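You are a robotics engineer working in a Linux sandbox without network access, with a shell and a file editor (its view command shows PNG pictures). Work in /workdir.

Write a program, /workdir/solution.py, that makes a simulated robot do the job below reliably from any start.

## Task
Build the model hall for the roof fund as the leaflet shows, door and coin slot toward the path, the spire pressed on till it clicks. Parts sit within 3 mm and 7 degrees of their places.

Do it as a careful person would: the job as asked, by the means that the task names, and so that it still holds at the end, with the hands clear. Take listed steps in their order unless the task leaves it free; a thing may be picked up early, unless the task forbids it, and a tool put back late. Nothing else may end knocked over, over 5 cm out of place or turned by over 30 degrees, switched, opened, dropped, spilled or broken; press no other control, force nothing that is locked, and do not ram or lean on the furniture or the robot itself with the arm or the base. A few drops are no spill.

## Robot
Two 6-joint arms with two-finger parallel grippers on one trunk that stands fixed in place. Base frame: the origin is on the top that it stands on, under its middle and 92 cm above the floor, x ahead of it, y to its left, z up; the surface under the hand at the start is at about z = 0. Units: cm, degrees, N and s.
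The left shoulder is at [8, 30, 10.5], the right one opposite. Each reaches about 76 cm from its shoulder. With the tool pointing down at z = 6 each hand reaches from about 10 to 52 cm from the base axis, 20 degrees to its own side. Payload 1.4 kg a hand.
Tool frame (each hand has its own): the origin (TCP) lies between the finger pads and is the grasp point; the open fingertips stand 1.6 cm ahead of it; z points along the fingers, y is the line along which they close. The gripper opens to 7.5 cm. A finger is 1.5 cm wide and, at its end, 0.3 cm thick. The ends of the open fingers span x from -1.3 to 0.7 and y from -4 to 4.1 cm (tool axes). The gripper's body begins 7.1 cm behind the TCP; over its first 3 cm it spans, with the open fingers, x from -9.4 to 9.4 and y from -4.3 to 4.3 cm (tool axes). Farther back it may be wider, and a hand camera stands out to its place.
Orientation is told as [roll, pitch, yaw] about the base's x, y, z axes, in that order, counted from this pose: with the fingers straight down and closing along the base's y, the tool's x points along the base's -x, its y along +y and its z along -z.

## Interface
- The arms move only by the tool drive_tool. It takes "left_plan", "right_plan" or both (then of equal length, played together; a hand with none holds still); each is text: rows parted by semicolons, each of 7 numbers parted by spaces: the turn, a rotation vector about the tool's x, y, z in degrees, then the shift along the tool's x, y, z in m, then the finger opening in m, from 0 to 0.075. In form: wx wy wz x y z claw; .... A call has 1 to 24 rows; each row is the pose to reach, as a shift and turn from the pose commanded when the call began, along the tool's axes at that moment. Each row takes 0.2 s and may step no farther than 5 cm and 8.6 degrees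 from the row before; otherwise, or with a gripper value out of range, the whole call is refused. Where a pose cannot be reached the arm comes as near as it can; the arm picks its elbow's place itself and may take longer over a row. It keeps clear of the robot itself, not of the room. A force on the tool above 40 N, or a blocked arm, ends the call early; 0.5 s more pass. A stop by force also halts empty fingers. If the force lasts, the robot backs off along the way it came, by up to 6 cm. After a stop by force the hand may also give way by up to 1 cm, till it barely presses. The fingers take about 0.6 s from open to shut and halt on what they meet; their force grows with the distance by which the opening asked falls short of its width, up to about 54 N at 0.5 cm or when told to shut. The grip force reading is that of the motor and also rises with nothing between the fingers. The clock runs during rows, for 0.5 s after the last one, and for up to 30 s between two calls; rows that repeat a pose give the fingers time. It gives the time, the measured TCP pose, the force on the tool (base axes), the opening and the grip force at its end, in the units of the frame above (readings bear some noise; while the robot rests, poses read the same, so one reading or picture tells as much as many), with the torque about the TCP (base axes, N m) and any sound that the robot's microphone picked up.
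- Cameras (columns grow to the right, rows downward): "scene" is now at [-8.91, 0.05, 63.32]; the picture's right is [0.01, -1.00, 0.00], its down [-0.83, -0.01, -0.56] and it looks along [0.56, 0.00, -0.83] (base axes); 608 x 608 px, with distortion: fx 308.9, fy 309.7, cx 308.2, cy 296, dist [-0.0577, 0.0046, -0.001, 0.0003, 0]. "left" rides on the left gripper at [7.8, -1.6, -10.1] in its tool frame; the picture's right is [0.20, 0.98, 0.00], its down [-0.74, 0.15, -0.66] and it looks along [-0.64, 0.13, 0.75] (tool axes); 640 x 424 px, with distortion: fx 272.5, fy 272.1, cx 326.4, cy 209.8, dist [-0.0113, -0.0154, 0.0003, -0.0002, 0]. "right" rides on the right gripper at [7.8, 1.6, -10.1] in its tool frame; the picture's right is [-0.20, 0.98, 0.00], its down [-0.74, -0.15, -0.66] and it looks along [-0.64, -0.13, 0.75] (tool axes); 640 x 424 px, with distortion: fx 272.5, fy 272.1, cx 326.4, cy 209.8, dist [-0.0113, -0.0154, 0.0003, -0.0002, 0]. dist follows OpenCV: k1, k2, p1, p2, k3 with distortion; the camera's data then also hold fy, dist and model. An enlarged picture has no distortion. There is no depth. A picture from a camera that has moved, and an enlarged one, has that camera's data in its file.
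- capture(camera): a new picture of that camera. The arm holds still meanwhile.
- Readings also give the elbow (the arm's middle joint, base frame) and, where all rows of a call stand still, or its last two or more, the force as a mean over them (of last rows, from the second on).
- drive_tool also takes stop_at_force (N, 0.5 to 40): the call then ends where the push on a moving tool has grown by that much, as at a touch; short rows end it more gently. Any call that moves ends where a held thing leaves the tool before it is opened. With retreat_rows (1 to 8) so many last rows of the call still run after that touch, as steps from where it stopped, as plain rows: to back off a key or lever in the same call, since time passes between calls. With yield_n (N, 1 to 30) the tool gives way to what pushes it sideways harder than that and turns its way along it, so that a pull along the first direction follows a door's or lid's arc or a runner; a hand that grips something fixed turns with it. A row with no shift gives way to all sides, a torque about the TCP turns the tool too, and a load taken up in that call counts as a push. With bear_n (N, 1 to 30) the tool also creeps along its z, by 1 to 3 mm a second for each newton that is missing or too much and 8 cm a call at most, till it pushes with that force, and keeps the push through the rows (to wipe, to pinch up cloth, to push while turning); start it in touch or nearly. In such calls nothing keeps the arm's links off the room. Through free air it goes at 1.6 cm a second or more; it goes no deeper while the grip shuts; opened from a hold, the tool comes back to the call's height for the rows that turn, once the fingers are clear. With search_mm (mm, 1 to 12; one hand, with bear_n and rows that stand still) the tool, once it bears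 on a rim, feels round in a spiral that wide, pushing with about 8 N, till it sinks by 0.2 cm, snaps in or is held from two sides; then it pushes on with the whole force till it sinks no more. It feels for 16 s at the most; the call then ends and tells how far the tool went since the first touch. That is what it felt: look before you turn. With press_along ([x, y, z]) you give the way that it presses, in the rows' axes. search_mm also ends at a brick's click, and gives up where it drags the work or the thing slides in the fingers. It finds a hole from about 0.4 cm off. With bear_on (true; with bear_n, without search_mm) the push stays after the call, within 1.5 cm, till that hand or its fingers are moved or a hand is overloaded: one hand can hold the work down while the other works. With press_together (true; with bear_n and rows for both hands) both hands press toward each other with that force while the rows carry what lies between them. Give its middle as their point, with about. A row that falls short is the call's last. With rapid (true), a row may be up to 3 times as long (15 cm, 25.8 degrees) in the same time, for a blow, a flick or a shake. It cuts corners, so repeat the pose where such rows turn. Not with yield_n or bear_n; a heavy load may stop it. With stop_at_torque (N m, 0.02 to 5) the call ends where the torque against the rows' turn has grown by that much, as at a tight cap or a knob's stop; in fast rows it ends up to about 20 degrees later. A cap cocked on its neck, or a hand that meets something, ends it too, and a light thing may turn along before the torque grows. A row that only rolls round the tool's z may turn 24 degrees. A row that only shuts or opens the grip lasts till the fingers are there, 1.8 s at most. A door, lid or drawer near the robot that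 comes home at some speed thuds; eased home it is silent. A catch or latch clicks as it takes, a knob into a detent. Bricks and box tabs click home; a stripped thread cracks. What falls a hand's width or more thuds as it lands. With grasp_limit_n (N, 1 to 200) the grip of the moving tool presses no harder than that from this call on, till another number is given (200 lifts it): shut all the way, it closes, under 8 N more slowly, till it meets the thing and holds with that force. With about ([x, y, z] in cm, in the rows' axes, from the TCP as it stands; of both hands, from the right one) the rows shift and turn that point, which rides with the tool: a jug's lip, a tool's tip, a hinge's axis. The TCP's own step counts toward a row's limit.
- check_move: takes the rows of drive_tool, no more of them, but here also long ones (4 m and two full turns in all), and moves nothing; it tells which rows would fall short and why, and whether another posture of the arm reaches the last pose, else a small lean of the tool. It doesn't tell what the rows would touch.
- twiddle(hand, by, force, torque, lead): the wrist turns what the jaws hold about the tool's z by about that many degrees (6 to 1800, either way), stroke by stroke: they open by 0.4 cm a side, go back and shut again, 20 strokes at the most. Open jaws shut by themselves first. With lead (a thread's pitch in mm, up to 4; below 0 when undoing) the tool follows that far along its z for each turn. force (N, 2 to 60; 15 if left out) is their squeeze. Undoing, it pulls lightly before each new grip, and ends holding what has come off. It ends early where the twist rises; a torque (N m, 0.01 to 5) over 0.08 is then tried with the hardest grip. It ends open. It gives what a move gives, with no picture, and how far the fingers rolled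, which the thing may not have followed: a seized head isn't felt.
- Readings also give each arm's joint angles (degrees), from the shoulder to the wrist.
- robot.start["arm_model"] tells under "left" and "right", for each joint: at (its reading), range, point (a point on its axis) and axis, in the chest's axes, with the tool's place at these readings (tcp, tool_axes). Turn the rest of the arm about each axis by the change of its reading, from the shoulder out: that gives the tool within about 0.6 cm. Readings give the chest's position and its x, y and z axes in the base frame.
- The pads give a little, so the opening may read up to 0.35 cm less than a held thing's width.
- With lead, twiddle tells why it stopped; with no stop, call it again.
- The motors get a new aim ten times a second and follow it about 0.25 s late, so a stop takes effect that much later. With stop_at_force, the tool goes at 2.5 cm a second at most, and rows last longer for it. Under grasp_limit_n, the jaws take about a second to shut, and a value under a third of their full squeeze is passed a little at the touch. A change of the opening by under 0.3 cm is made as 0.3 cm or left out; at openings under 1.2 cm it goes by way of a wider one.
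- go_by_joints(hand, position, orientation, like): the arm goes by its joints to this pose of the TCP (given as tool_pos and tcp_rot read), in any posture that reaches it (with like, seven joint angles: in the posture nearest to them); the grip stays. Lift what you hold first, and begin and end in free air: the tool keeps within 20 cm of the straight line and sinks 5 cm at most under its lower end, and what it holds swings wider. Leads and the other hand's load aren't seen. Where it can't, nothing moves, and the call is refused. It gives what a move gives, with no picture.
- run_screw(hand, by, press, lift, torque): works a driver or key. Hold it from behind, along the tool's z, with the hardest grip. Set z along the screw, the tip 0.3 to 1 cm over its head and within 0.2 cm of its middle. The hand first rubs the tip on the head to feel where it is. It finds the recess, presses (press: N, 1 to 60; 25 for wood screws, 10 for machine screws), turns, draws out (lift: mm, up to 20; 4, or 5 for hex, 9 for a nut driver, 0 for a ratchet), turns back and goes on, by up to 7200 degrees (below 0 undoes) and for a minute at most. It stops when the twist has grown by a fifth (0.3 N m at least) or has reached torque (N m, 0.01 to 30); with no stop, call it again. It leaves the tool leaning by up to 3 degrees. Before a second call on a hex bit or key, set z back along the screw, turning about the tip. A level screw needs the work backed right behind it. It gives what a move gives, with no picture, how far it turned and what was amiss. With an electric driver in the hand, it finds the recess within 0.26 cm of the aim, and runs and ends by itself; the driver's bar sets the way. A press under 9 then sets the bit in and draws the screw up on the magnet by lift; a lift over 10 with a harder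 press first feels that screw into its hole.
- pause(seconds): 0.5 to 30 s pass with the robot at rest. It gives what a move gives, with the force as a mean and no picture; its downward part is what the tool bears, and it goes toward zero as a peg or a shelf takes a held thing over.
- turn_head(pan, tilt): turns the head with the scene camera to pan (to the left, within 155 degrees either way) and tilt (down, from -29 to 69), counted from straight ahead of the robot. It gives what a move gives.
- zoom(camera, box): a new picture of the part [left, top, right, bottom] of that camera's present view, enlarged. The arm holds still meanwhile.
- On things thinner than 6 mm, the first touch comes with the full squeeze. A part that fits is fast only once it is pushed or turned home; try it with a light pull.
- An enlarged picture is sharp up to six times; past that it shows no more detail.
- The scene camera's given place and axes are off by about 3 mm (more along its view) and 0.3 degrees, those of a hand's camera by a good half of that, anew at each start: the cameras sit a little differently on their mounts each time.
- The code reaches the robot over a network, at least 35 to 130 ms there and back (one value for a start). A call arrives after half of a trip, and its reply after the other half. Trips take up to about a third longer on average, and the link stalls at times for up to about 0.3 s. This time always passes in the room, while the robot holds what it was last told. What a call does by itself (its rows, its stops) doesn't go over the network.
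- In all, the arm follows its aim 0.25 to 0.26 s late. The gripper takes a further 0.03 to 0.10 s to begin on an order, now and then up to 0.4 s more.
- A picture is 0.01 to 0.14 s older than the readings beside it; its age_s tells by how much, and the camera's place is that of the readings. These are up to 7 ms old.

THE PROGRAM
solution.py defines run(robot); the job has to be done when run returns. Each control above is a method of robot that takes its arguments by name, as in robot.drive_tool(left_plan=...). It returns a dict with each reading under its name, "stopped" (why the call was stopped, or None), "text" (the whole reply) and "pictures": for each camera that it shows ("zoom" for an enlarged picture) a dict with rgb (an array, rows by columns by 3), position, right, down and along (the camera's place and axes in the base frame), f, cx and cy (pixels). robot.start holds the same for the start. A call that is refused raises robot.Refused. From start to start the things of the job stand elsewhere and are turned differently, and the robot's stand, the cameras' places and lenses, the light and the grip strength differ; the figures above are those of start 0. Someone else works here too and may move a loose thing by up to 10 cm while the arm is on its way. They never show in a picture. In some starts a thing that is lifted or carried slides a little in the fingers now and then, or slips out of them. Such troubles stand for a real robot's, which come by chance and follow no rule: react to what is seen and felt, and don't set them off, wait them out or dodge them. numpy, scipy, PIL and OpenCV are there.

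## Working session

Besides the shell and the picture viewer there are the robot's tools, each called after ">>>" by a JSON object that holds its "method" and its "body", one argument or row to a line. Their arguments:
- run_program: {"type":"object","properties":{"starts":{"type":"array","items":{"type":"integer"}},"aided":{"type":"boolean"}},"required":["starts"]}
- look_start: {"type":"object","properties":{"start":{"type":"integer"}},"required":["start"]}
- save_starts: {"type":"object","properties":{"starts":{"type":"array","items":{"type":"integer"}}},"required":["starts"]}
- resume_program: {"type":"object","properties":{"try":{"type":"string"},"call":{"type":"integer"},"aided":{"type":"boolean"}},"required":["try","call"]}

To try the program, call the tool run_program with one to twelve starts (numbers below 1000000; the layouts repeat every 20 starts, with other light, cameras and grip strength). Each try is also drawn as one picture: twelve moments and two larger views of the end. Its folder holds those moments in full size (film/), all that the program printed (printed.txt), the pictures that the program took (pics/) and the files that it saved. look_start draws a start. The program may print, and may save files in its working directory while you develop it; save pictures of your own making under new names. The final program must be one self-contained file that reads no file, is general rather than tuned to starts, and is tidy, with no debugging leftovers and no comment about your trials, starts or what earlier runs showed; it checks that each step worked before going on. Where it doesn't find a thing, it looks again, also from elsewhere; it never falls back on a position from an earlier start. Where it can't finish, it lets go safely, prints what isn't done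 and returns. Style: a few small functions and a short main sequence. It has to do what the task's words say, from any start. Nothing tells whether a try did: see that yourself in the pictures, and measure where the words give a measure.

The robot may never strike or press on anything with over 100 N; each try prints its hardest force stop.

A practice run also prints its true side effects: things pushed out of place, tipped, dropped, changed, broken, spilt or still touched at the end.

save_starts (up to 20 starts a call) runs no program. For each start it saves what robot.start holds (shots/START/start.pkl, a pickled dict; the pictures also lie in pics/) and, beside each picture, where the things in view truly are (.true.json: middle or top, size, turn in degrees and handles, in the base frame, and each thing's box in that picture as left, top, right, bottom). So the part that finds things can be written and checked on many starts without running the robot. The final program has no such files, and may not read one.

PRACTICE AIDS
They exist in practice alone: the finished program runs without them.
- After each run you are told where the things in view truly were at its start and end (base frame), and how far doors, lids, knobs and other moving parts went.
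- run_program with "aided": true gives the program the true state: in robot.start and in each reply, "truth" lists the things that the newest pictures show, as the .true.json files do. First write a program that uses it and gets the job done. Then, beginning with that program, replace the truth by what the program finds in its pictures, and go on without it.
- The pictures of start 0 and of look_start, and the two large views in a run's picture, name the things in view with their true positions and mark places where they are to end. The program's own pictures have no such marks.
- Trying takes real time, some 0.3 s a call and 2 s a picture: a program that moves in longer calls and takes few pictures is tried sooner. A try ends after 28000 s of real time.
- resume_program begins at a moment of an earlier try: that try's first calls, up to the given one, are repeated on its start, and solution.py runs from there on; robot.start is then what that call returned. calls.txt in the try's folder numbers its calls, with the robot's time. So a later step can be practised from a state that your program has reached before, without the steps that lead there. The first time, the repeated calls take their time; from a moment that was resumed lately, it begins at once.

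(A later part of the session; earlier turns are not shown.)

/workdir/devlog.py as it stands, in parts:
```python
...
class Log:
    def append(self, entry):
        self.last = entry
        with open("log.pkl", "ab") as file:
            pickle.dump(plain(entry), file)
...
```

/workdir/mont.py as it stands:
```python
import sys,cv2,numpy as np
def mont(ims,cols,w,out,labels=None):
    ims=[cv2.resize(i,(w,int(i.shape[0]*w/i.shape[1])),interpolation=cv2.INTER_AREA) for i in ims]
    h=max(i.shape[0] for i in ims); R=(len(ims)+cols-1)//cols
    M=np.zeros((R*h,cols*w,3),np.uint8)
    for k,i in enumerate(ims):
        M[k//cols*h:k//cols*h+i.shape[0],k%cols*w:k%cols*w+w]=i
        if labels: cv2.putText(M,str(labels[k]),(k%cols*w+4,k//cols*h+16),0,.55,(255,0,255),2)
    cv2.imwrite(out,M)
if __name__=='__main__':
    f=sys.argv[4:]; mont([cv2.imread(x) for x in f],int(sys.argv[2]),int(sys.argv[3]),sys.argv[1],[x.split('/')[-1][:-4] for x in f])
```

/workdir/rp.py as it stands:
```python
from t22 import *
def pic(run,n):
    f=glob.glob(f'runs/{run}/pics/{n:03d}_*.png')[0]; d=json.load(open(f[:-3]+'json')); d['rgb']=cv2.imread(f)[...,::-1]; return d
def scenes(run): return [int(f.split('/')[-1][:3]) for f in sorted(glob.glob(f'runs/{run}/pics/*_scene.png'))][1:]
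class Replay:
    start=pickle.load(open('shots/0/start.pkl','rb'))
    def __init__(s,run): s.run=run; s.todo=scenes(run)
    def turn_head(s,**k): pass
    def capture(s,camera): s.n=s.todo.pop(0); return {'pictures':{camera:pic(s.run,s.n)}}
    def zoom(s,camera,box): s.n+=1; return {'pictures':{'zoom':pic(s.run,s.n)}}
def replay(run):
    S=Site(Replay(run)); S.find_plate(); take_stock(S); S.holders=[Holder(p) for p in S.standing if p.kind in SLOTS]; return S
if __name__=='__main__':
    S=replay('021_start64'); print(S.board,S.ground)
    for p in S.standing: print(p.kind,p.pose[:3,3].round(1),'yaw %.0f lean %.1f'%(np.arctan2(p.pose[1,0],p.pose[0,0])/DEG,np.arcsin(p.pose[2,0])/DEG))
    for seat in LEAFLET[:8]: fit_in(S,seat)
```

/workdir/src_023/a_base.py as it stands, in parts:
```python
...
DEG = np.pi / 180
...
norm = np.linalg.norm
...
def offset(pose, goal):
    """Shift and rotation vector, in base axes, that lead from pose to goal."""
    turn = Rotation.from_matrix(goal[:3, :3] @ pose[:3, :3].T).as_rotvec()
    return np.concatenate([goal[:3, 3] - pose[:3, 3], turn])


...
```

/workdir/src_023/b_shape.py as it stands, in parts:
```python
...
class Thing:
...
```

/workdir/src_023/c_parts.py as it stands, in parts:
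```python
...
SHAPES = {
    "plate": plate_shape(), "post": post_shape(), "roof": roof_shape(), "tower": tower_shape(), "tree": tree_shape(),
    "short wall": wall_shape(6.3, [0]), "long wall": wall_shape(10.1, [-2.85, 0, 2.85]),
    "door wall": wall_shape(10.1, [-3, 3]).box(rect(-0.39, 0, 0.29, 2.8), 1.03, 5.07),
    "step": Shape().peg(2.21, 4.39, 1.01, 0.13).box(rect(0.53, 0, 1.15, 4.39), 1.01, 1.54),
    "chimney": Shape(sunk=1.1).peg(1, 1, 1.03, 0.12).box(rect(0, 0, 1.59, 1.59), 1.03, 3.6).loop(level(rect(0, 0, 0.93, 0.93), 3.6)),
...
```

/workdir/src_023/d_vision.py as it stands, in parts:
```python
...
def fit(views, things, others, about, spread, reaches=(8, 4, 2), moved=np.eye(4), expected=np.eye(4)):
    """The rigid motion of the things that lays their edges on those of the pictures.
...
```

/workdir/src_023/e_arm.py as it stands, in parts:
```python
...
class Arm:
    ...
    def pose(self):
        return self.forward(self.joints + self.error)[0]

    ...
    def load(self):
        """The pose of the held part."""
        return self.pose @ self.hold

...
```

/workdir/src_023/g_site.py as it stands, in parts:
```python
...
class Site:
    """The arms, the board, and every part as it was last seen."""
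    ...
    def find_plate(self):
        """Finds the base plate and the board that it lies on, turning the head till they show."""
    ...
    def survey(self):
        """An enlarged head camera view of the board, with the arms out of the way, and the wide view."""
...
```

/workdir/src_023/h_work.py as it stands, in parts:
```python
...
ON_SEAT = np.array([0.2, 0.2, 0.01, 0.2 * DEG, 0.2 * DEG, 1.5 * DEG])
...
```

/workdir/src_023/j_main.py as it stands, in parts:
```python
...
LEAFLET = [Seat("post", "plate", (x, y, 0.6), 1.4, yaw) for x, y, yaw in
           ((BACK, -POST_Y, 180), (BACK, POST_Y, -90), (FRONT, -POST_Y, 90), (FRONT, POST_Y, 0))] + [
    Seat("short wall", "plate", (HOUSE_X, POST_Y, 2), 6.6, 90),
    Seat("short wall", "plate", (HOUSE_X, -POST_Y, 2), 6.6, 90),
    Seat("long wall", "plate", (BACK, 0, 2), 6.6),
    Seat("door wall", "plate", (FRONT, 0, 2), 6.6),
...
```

View /workdir/end23.png

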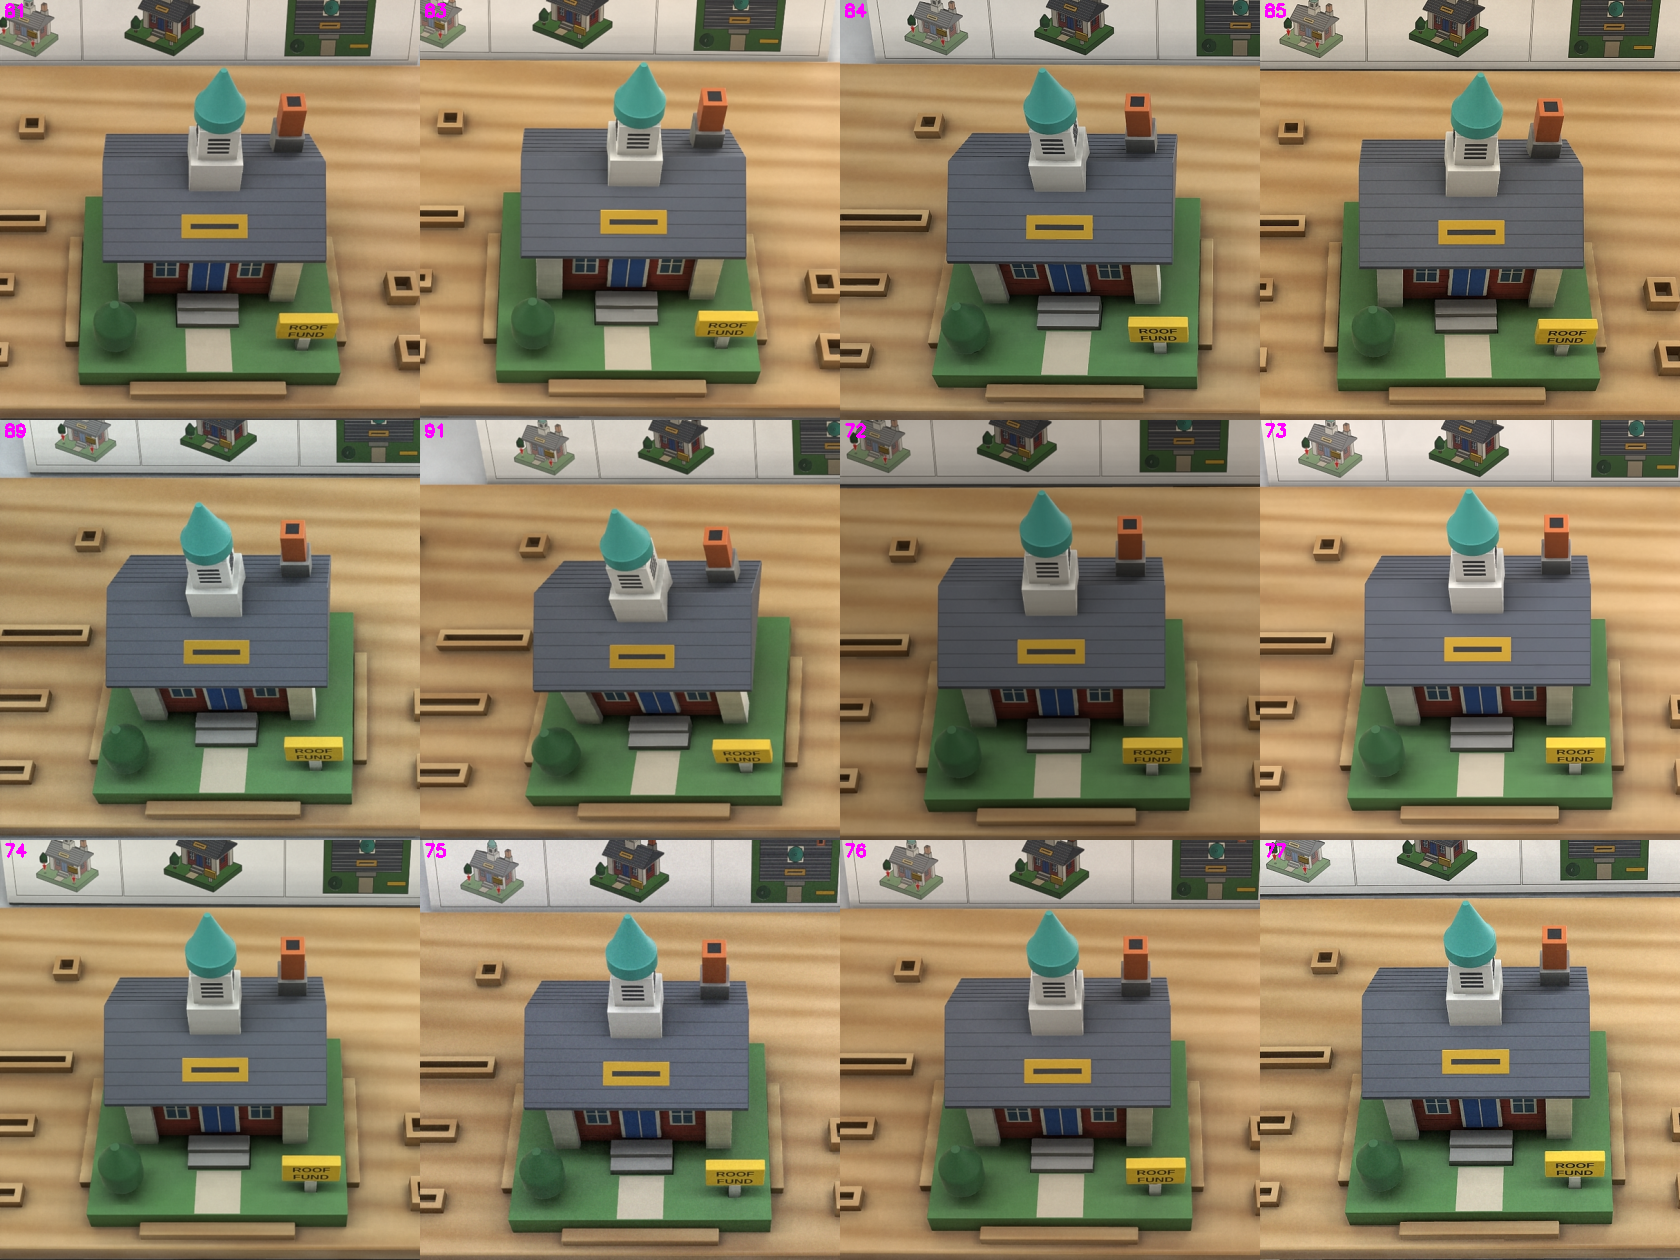

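View /workdir/mid23.png

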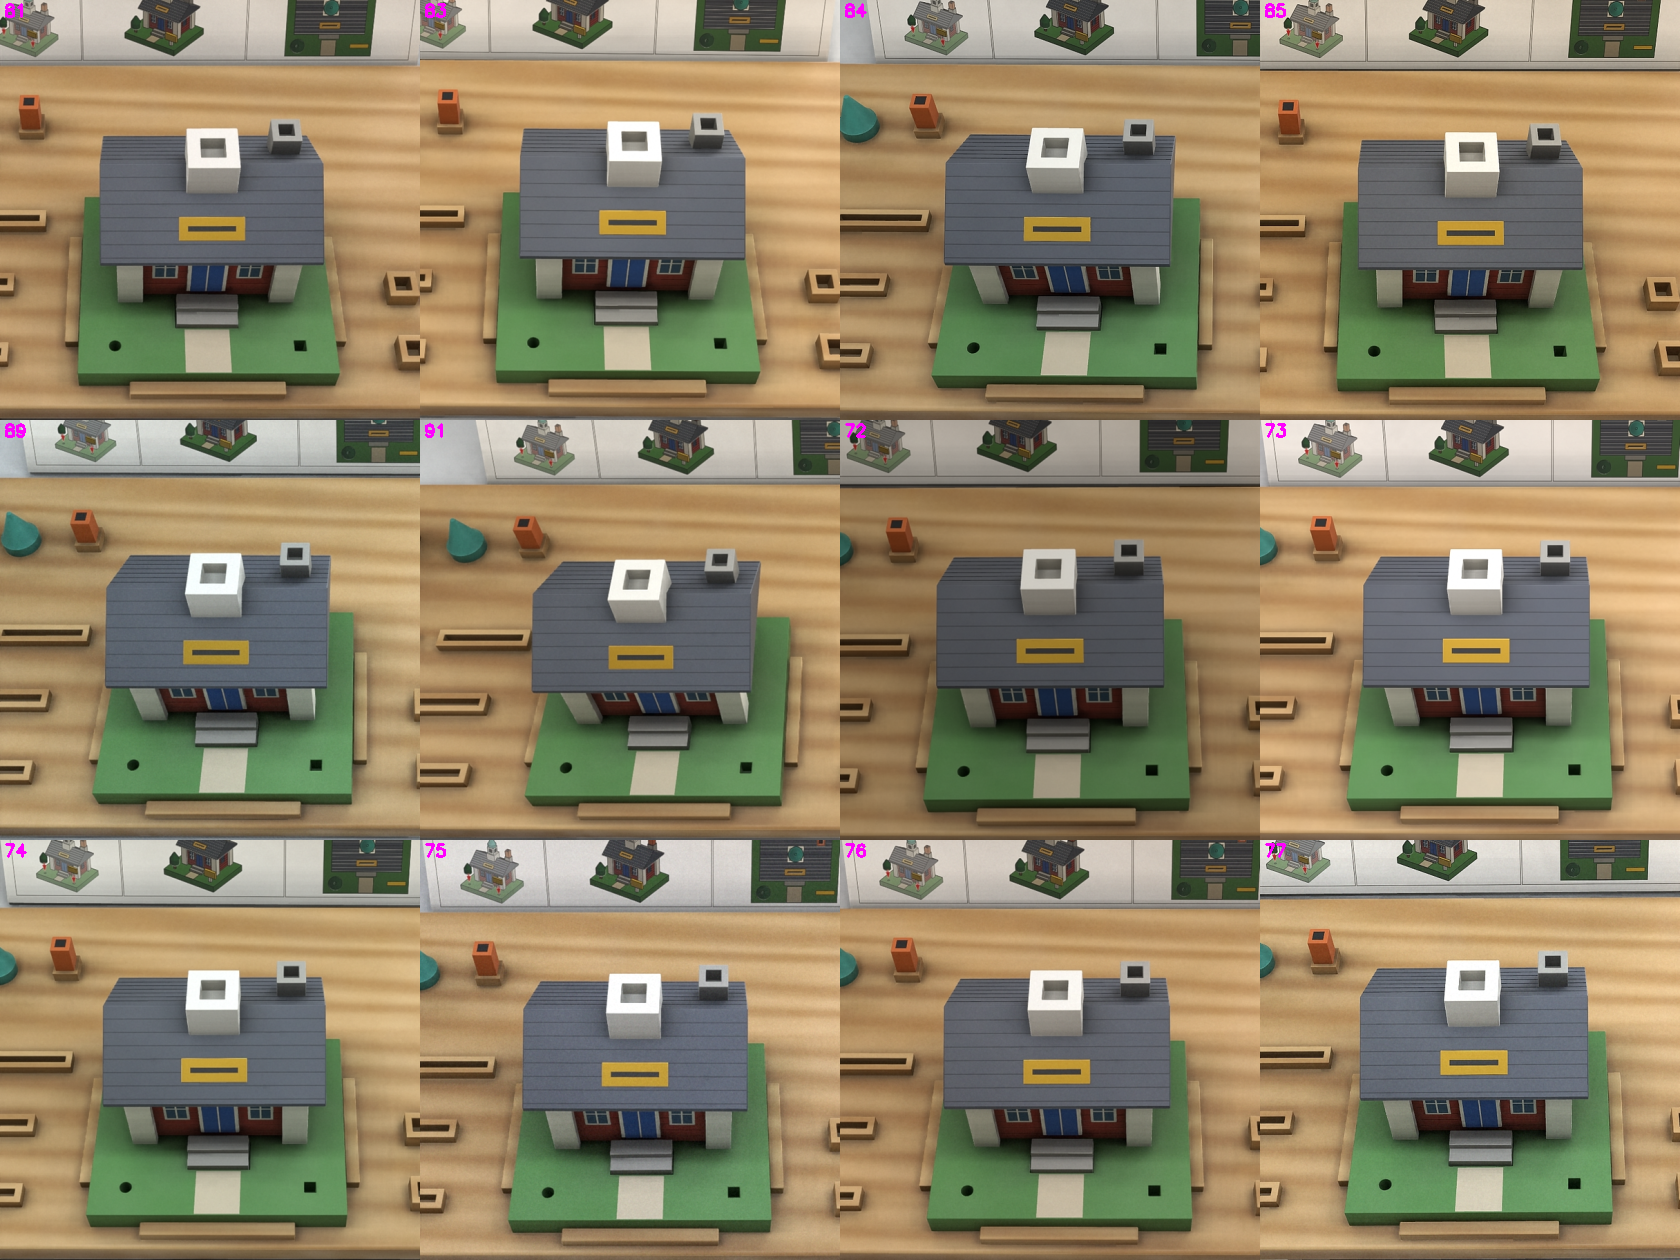

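View /workdir/s74.png

```text
The path /workdir/s74.png does not exist. Please provide a valid path.
```

View /workdir/s72.png

```text
The path /workdir/s72.png does not exist. Please provide a valid path.
```

```bash
cd /workdir && export OMP_NUM_THREADS=1 && python3 - <<'P'
import glob,cv2,numpy as np,json
from mont import mont
num=lambda f:int(f.split('/')[-1].split('_')[0])
def sheet(run,a,b,out,cols,w):
    F=[f for f in sorted(glob.glob(f'{run}/pics/*.png')) if a<=num(f)<=b]
    print(run,len(F)); mont([cv2.imread(f) for f in F],cols,w,out,[f.split('/')[-1][:-4] for f in F])
sheet('runs/023_start74',452,475,'s74.png',5,330)
sheet('runs/023_start72',658,673,'s72.png',5,330)
for s,n in((85,316),(76,393)): sheet(f'runs/023_start{s}',n-4,n+3,f's{s}.png',4,400)
P
```

```text
runs/023_start74 6
runs/023_start72 9
runs/023_start85 4
runs/023_start76 4
```

View /workdir/s74.png

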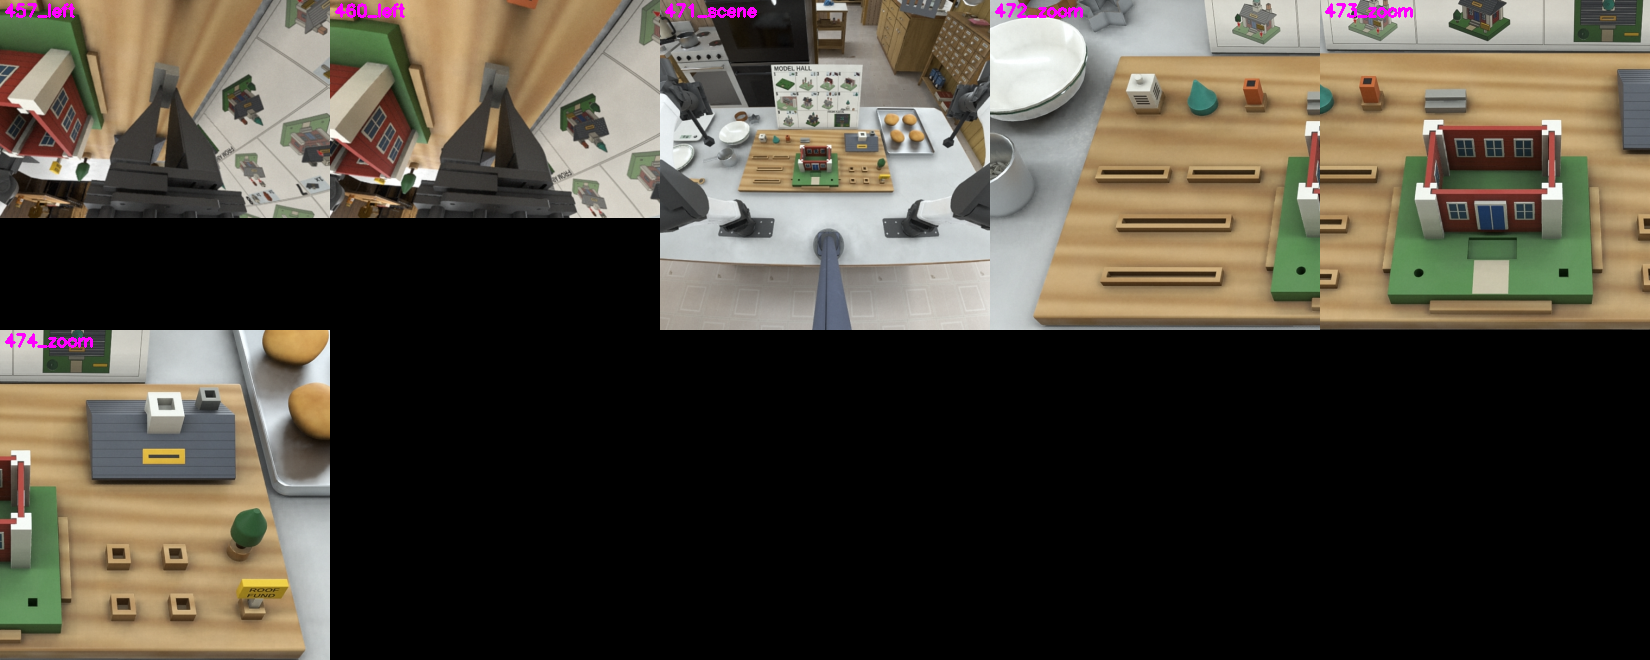

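View /workdir/s72.png

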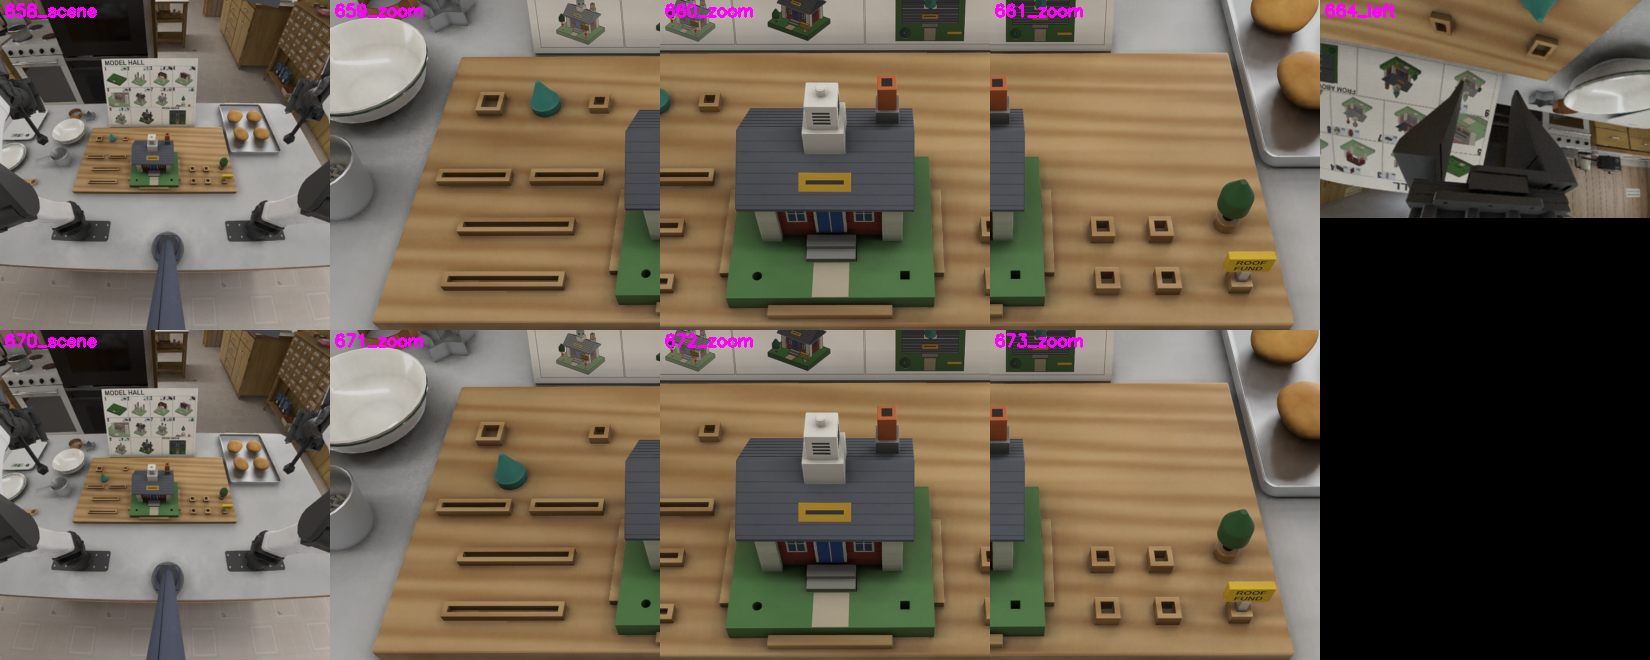

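```bash
cd /workdir && export OMP_NUM_THREADS=1 OPENBLAS_NUM_THREADS=1 && python3 - <<'P'
import json,glob
for s in (0,4):
    d=json.load(open(glob.glob(f'shots/{s}/pics/*scene.true.json')[0]))
    for t in (d if isinstance(d,list) else d.get('things',d)):
        if any(k in str(t.get('name')) for k in ('lawn base','roof','post')): print(s,{k:v for k,v in t.items() if k!='box'})
P
grep -n "HOUSE_X *=\|HOUSE_X," src/c_parts.py | head -3; sed -n '/^def roof_shape/,/^$/p' src/c_parts.py
cat > t29.py <<'P'
from rp import *
for s in sys.argv[2:]:
    run=sys.argv[1]+'_start'+s; S=Site(Replay(run)); S.find_plate(); S.loose=[]; todo=[n for n in S.robot.todo if n>480]; out=[]
    for n in todo:
        S.built=[S.plate]
        for seat in LEAFLET[:10]: S.built.append(Thing(seat.kind,SHAPES[seat.kind],seat.pose(S)))
        roof=S.built[-1]; S.robot.todo=[n]; view=S.survey()[0]
        m,f=fit([view],[roof],S.standing,roof.pose,ON_SEAT,(5,3,2)); d=offset(roof.pose,m@roof.pose)
        out.append('%d: (%.2f %.2f | %.2f, %.1fdeg)'%(n,d[0],d[1],norm(d[:2]),d[5]/DEG))
    print(s,*out,flush=True)
P
(timeout 550 python3 t29.py 023 81 83 84 85 89 91 > o1.txt 2>&1 &); timeout 550 python3 t29.py 023 72 73 74 75 76 77 > o2.txt 2>&1; sleep 10; cat o1.txt o2.txt
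```

```text
0 {'name': 'corner post', 'centre': [23.8, -9.8, 6.0], 'size': [1.8, 1.8, 8.0], 'yaw': -90.0, 'tilt': 0, 'foot_top_z': [2.0, 10.0]}
0 {'name': 'corner post', 'centre': [23.8, -15.3, 6.0], 'size': [1.8, 1.8, 8.0], 'yaw': -90.0, 'tilt': 0, 'foot_top_z': [2.0, 10.0]}
0 {'name': 'corner post', 'centre': [29.3, -9.8, 6.0], 'size': [1.8, 1.8, 8.0], 'yaw': -90.0, 'tilt': 0, 'foot_top_z': [2.0, 10.0]}
0 {'name': 'corner post', 'centre': [29.3, -15.3, 6.0], 'size': [1.8, 1.8, 8.0], 'yaw': -90.0, 'tilt': 0, 'foot_top_z': [2.0, 10.0]}
0 {'name': 'model roof', 'centre': [44.3, -15.3, 5.2], 'size': [15.0, 11.2, 6.4], 'yaw': -90.0, 'tilt': 0, 'foot_top_z': [2.0, 8.4]}
4 {'name': 'corner post', 'centre': [23.8, -4.8, 6.0], 'size': [1.8, 1.8, 8.0], 'yaw': -90.0, 'tilt': 0, 'foot_top_z': [2.0, 10.0]}
4 {'name': 'corner post', 'centre': [23.8, -10.3, 6.0], 'size': [1.8, 1.8, 8.0], 'yaw': -90.0, 'tilt': 0, 'foot_top_z': [2.0, 10.0]}
4 {'name': 'corner post', 'centre': [29.3, -4.8, 6.0], 'size': [1.8, 1.8, 8.0], 'yaw': -90.0, 'tilt': 0, 'foot_top_z': [2.0, 10.0]}
4 {'name': 'corner post', 'centre': [29.3, -10.3, 6.0], 'size': [1.8, 1.8, 8.0], 'yaw': -90.0, 'tilt': 0, 'foot_top_z': [2.0, 10.0]}
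4 {'name': 'model roof', 'centre': [44.3, -10.3, 5.2], 'size': [15.0, 11.2, 6.4], 'yaw': -90.0, 'tilt': 0, 'foot_top_z': [2.0, 8.4]}
4:HOUSE_X, POST_X, POST_Y = 2.5, 3.6, 5.5
14:    holes = [rect(x, y, 1.15, 1.15) for x, y in rect(HOUSE_X, 0, 2 * POST_X, 2 * POST_Y)]
def roof_shape():
    half, ridge, eave = 5.6, 4.8, 1.2
    gable = [(-half, 0.82), (half, 0.82), (half, eave), (0, ridge), (-half, eave)]

81 574: (-0.05 0.03 | 0.06, 0.2deg) 671: (-0.02 -0.01 | 0.02, -0.1deg) 730: (0.11 -0.11 | 0.15, 0.0deg) 875: (0.10 -0.09 | 0.14, 0.1deg)
83 603: (0.16 -0.08 | 0.18, -0.2deg) 702: (0.18 -0.08 | 0.20, 0.0deg) 755: (0.20 -0.11 | 0.23, -0.0deg) 855: (0.20 -0.11 | 0.23, -0.0deg)
84 578: (0.06 -0.00 | 0.06, -0.1deg) 664: (0.12 -0.06 | 0.13, -0.0deg) 724: (0.18 -0.12 | 0.22, -0.1deg) 817: (0.17 -0.10 | 0.20, -0.0deg)
85 563: (-0.01 0.06 | 0.06, 0.0deg) 675: (0.01 0.06 | 0.07, 0.2deg) 729: (0.04 0.03 | 0.05, 0.1deg) 804: (0.04 0.03 | 0.05, 0.1deg)
89 524: (0.05 -0.07 | 0.09, -0.0deg) 616: (0.07 -0.08 | 0.10, 0.1deg) 665: (0.08 -0.09 | 0.11, 0.1deg) 774: (0.07 -0.08 | 0.11, 0.1deg)
91 485: (-0.01 0.05 | 0.05, 0.1deg) 573: (0.02 0.02 | 0.03, 0.0deg) 632: (0.04 0.01 | 0.04, -0.0deg) 717: (0.04 0.01 | 0.04, 0.0deg)
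72 557: (0.03 0.15 | 0.16, -0.2deg) 658: (-0.07 0.15 | 0.17, -0.6deg) 670: (-0.07 0.15 | 0.17, -0.6deg) 733: (-0.04 0.10 | 0.11, -0.3deg) 833: (-0.04 0.10 | 0.11, -0.3deg)
73 570: (0.04 -0.06 | 0.08, -0.4deg) 662: (0.06 -0.07 | 0.10, -0.3deg) 715: (0.12 -0.11 | 0.16, -0.2deg) 788: (0.12 -0.10 | 0.15, -0.1deg)
74 585: (0.02 -0.05 | 0.05, 0.1deg) 683: (0.02 -0.06 | 0.06, 0.1deg) 736: (0.03 -0.07 | 0.08, 0.2deg) 869: (0.03 -0.07 | 0.07, 0.2deg)
75 590: (-0.03 0.03 | 0.04, -0.3deg) 673: (-0.00 0.00 | 0.01, -0.4deg) 726: (0.02 -0.02 | 0.03, -0.3deg) 818: (0.02 -0.02 | 0.03, -0.3deg)
76 561: (-0.00 -0.03 | 0.03, 0.2deg) 657: (-0.00 -0.03 | 0.03, 0.2deg) 714: (0.03 -0.06 | 0.06, 0.2deg) 803: (0.02 -0.05 | 0.06, 0.2deg)
77 592: (0.16 0.03 | 0.16, 0.1deg) 684: (0.20 0.02 | 0.20, 0.1deg) 731: (0.22 -0.05 | 0.22, 0.0deg) 828: (0.20 -0.05 | 0.20, 0.0deg)
```

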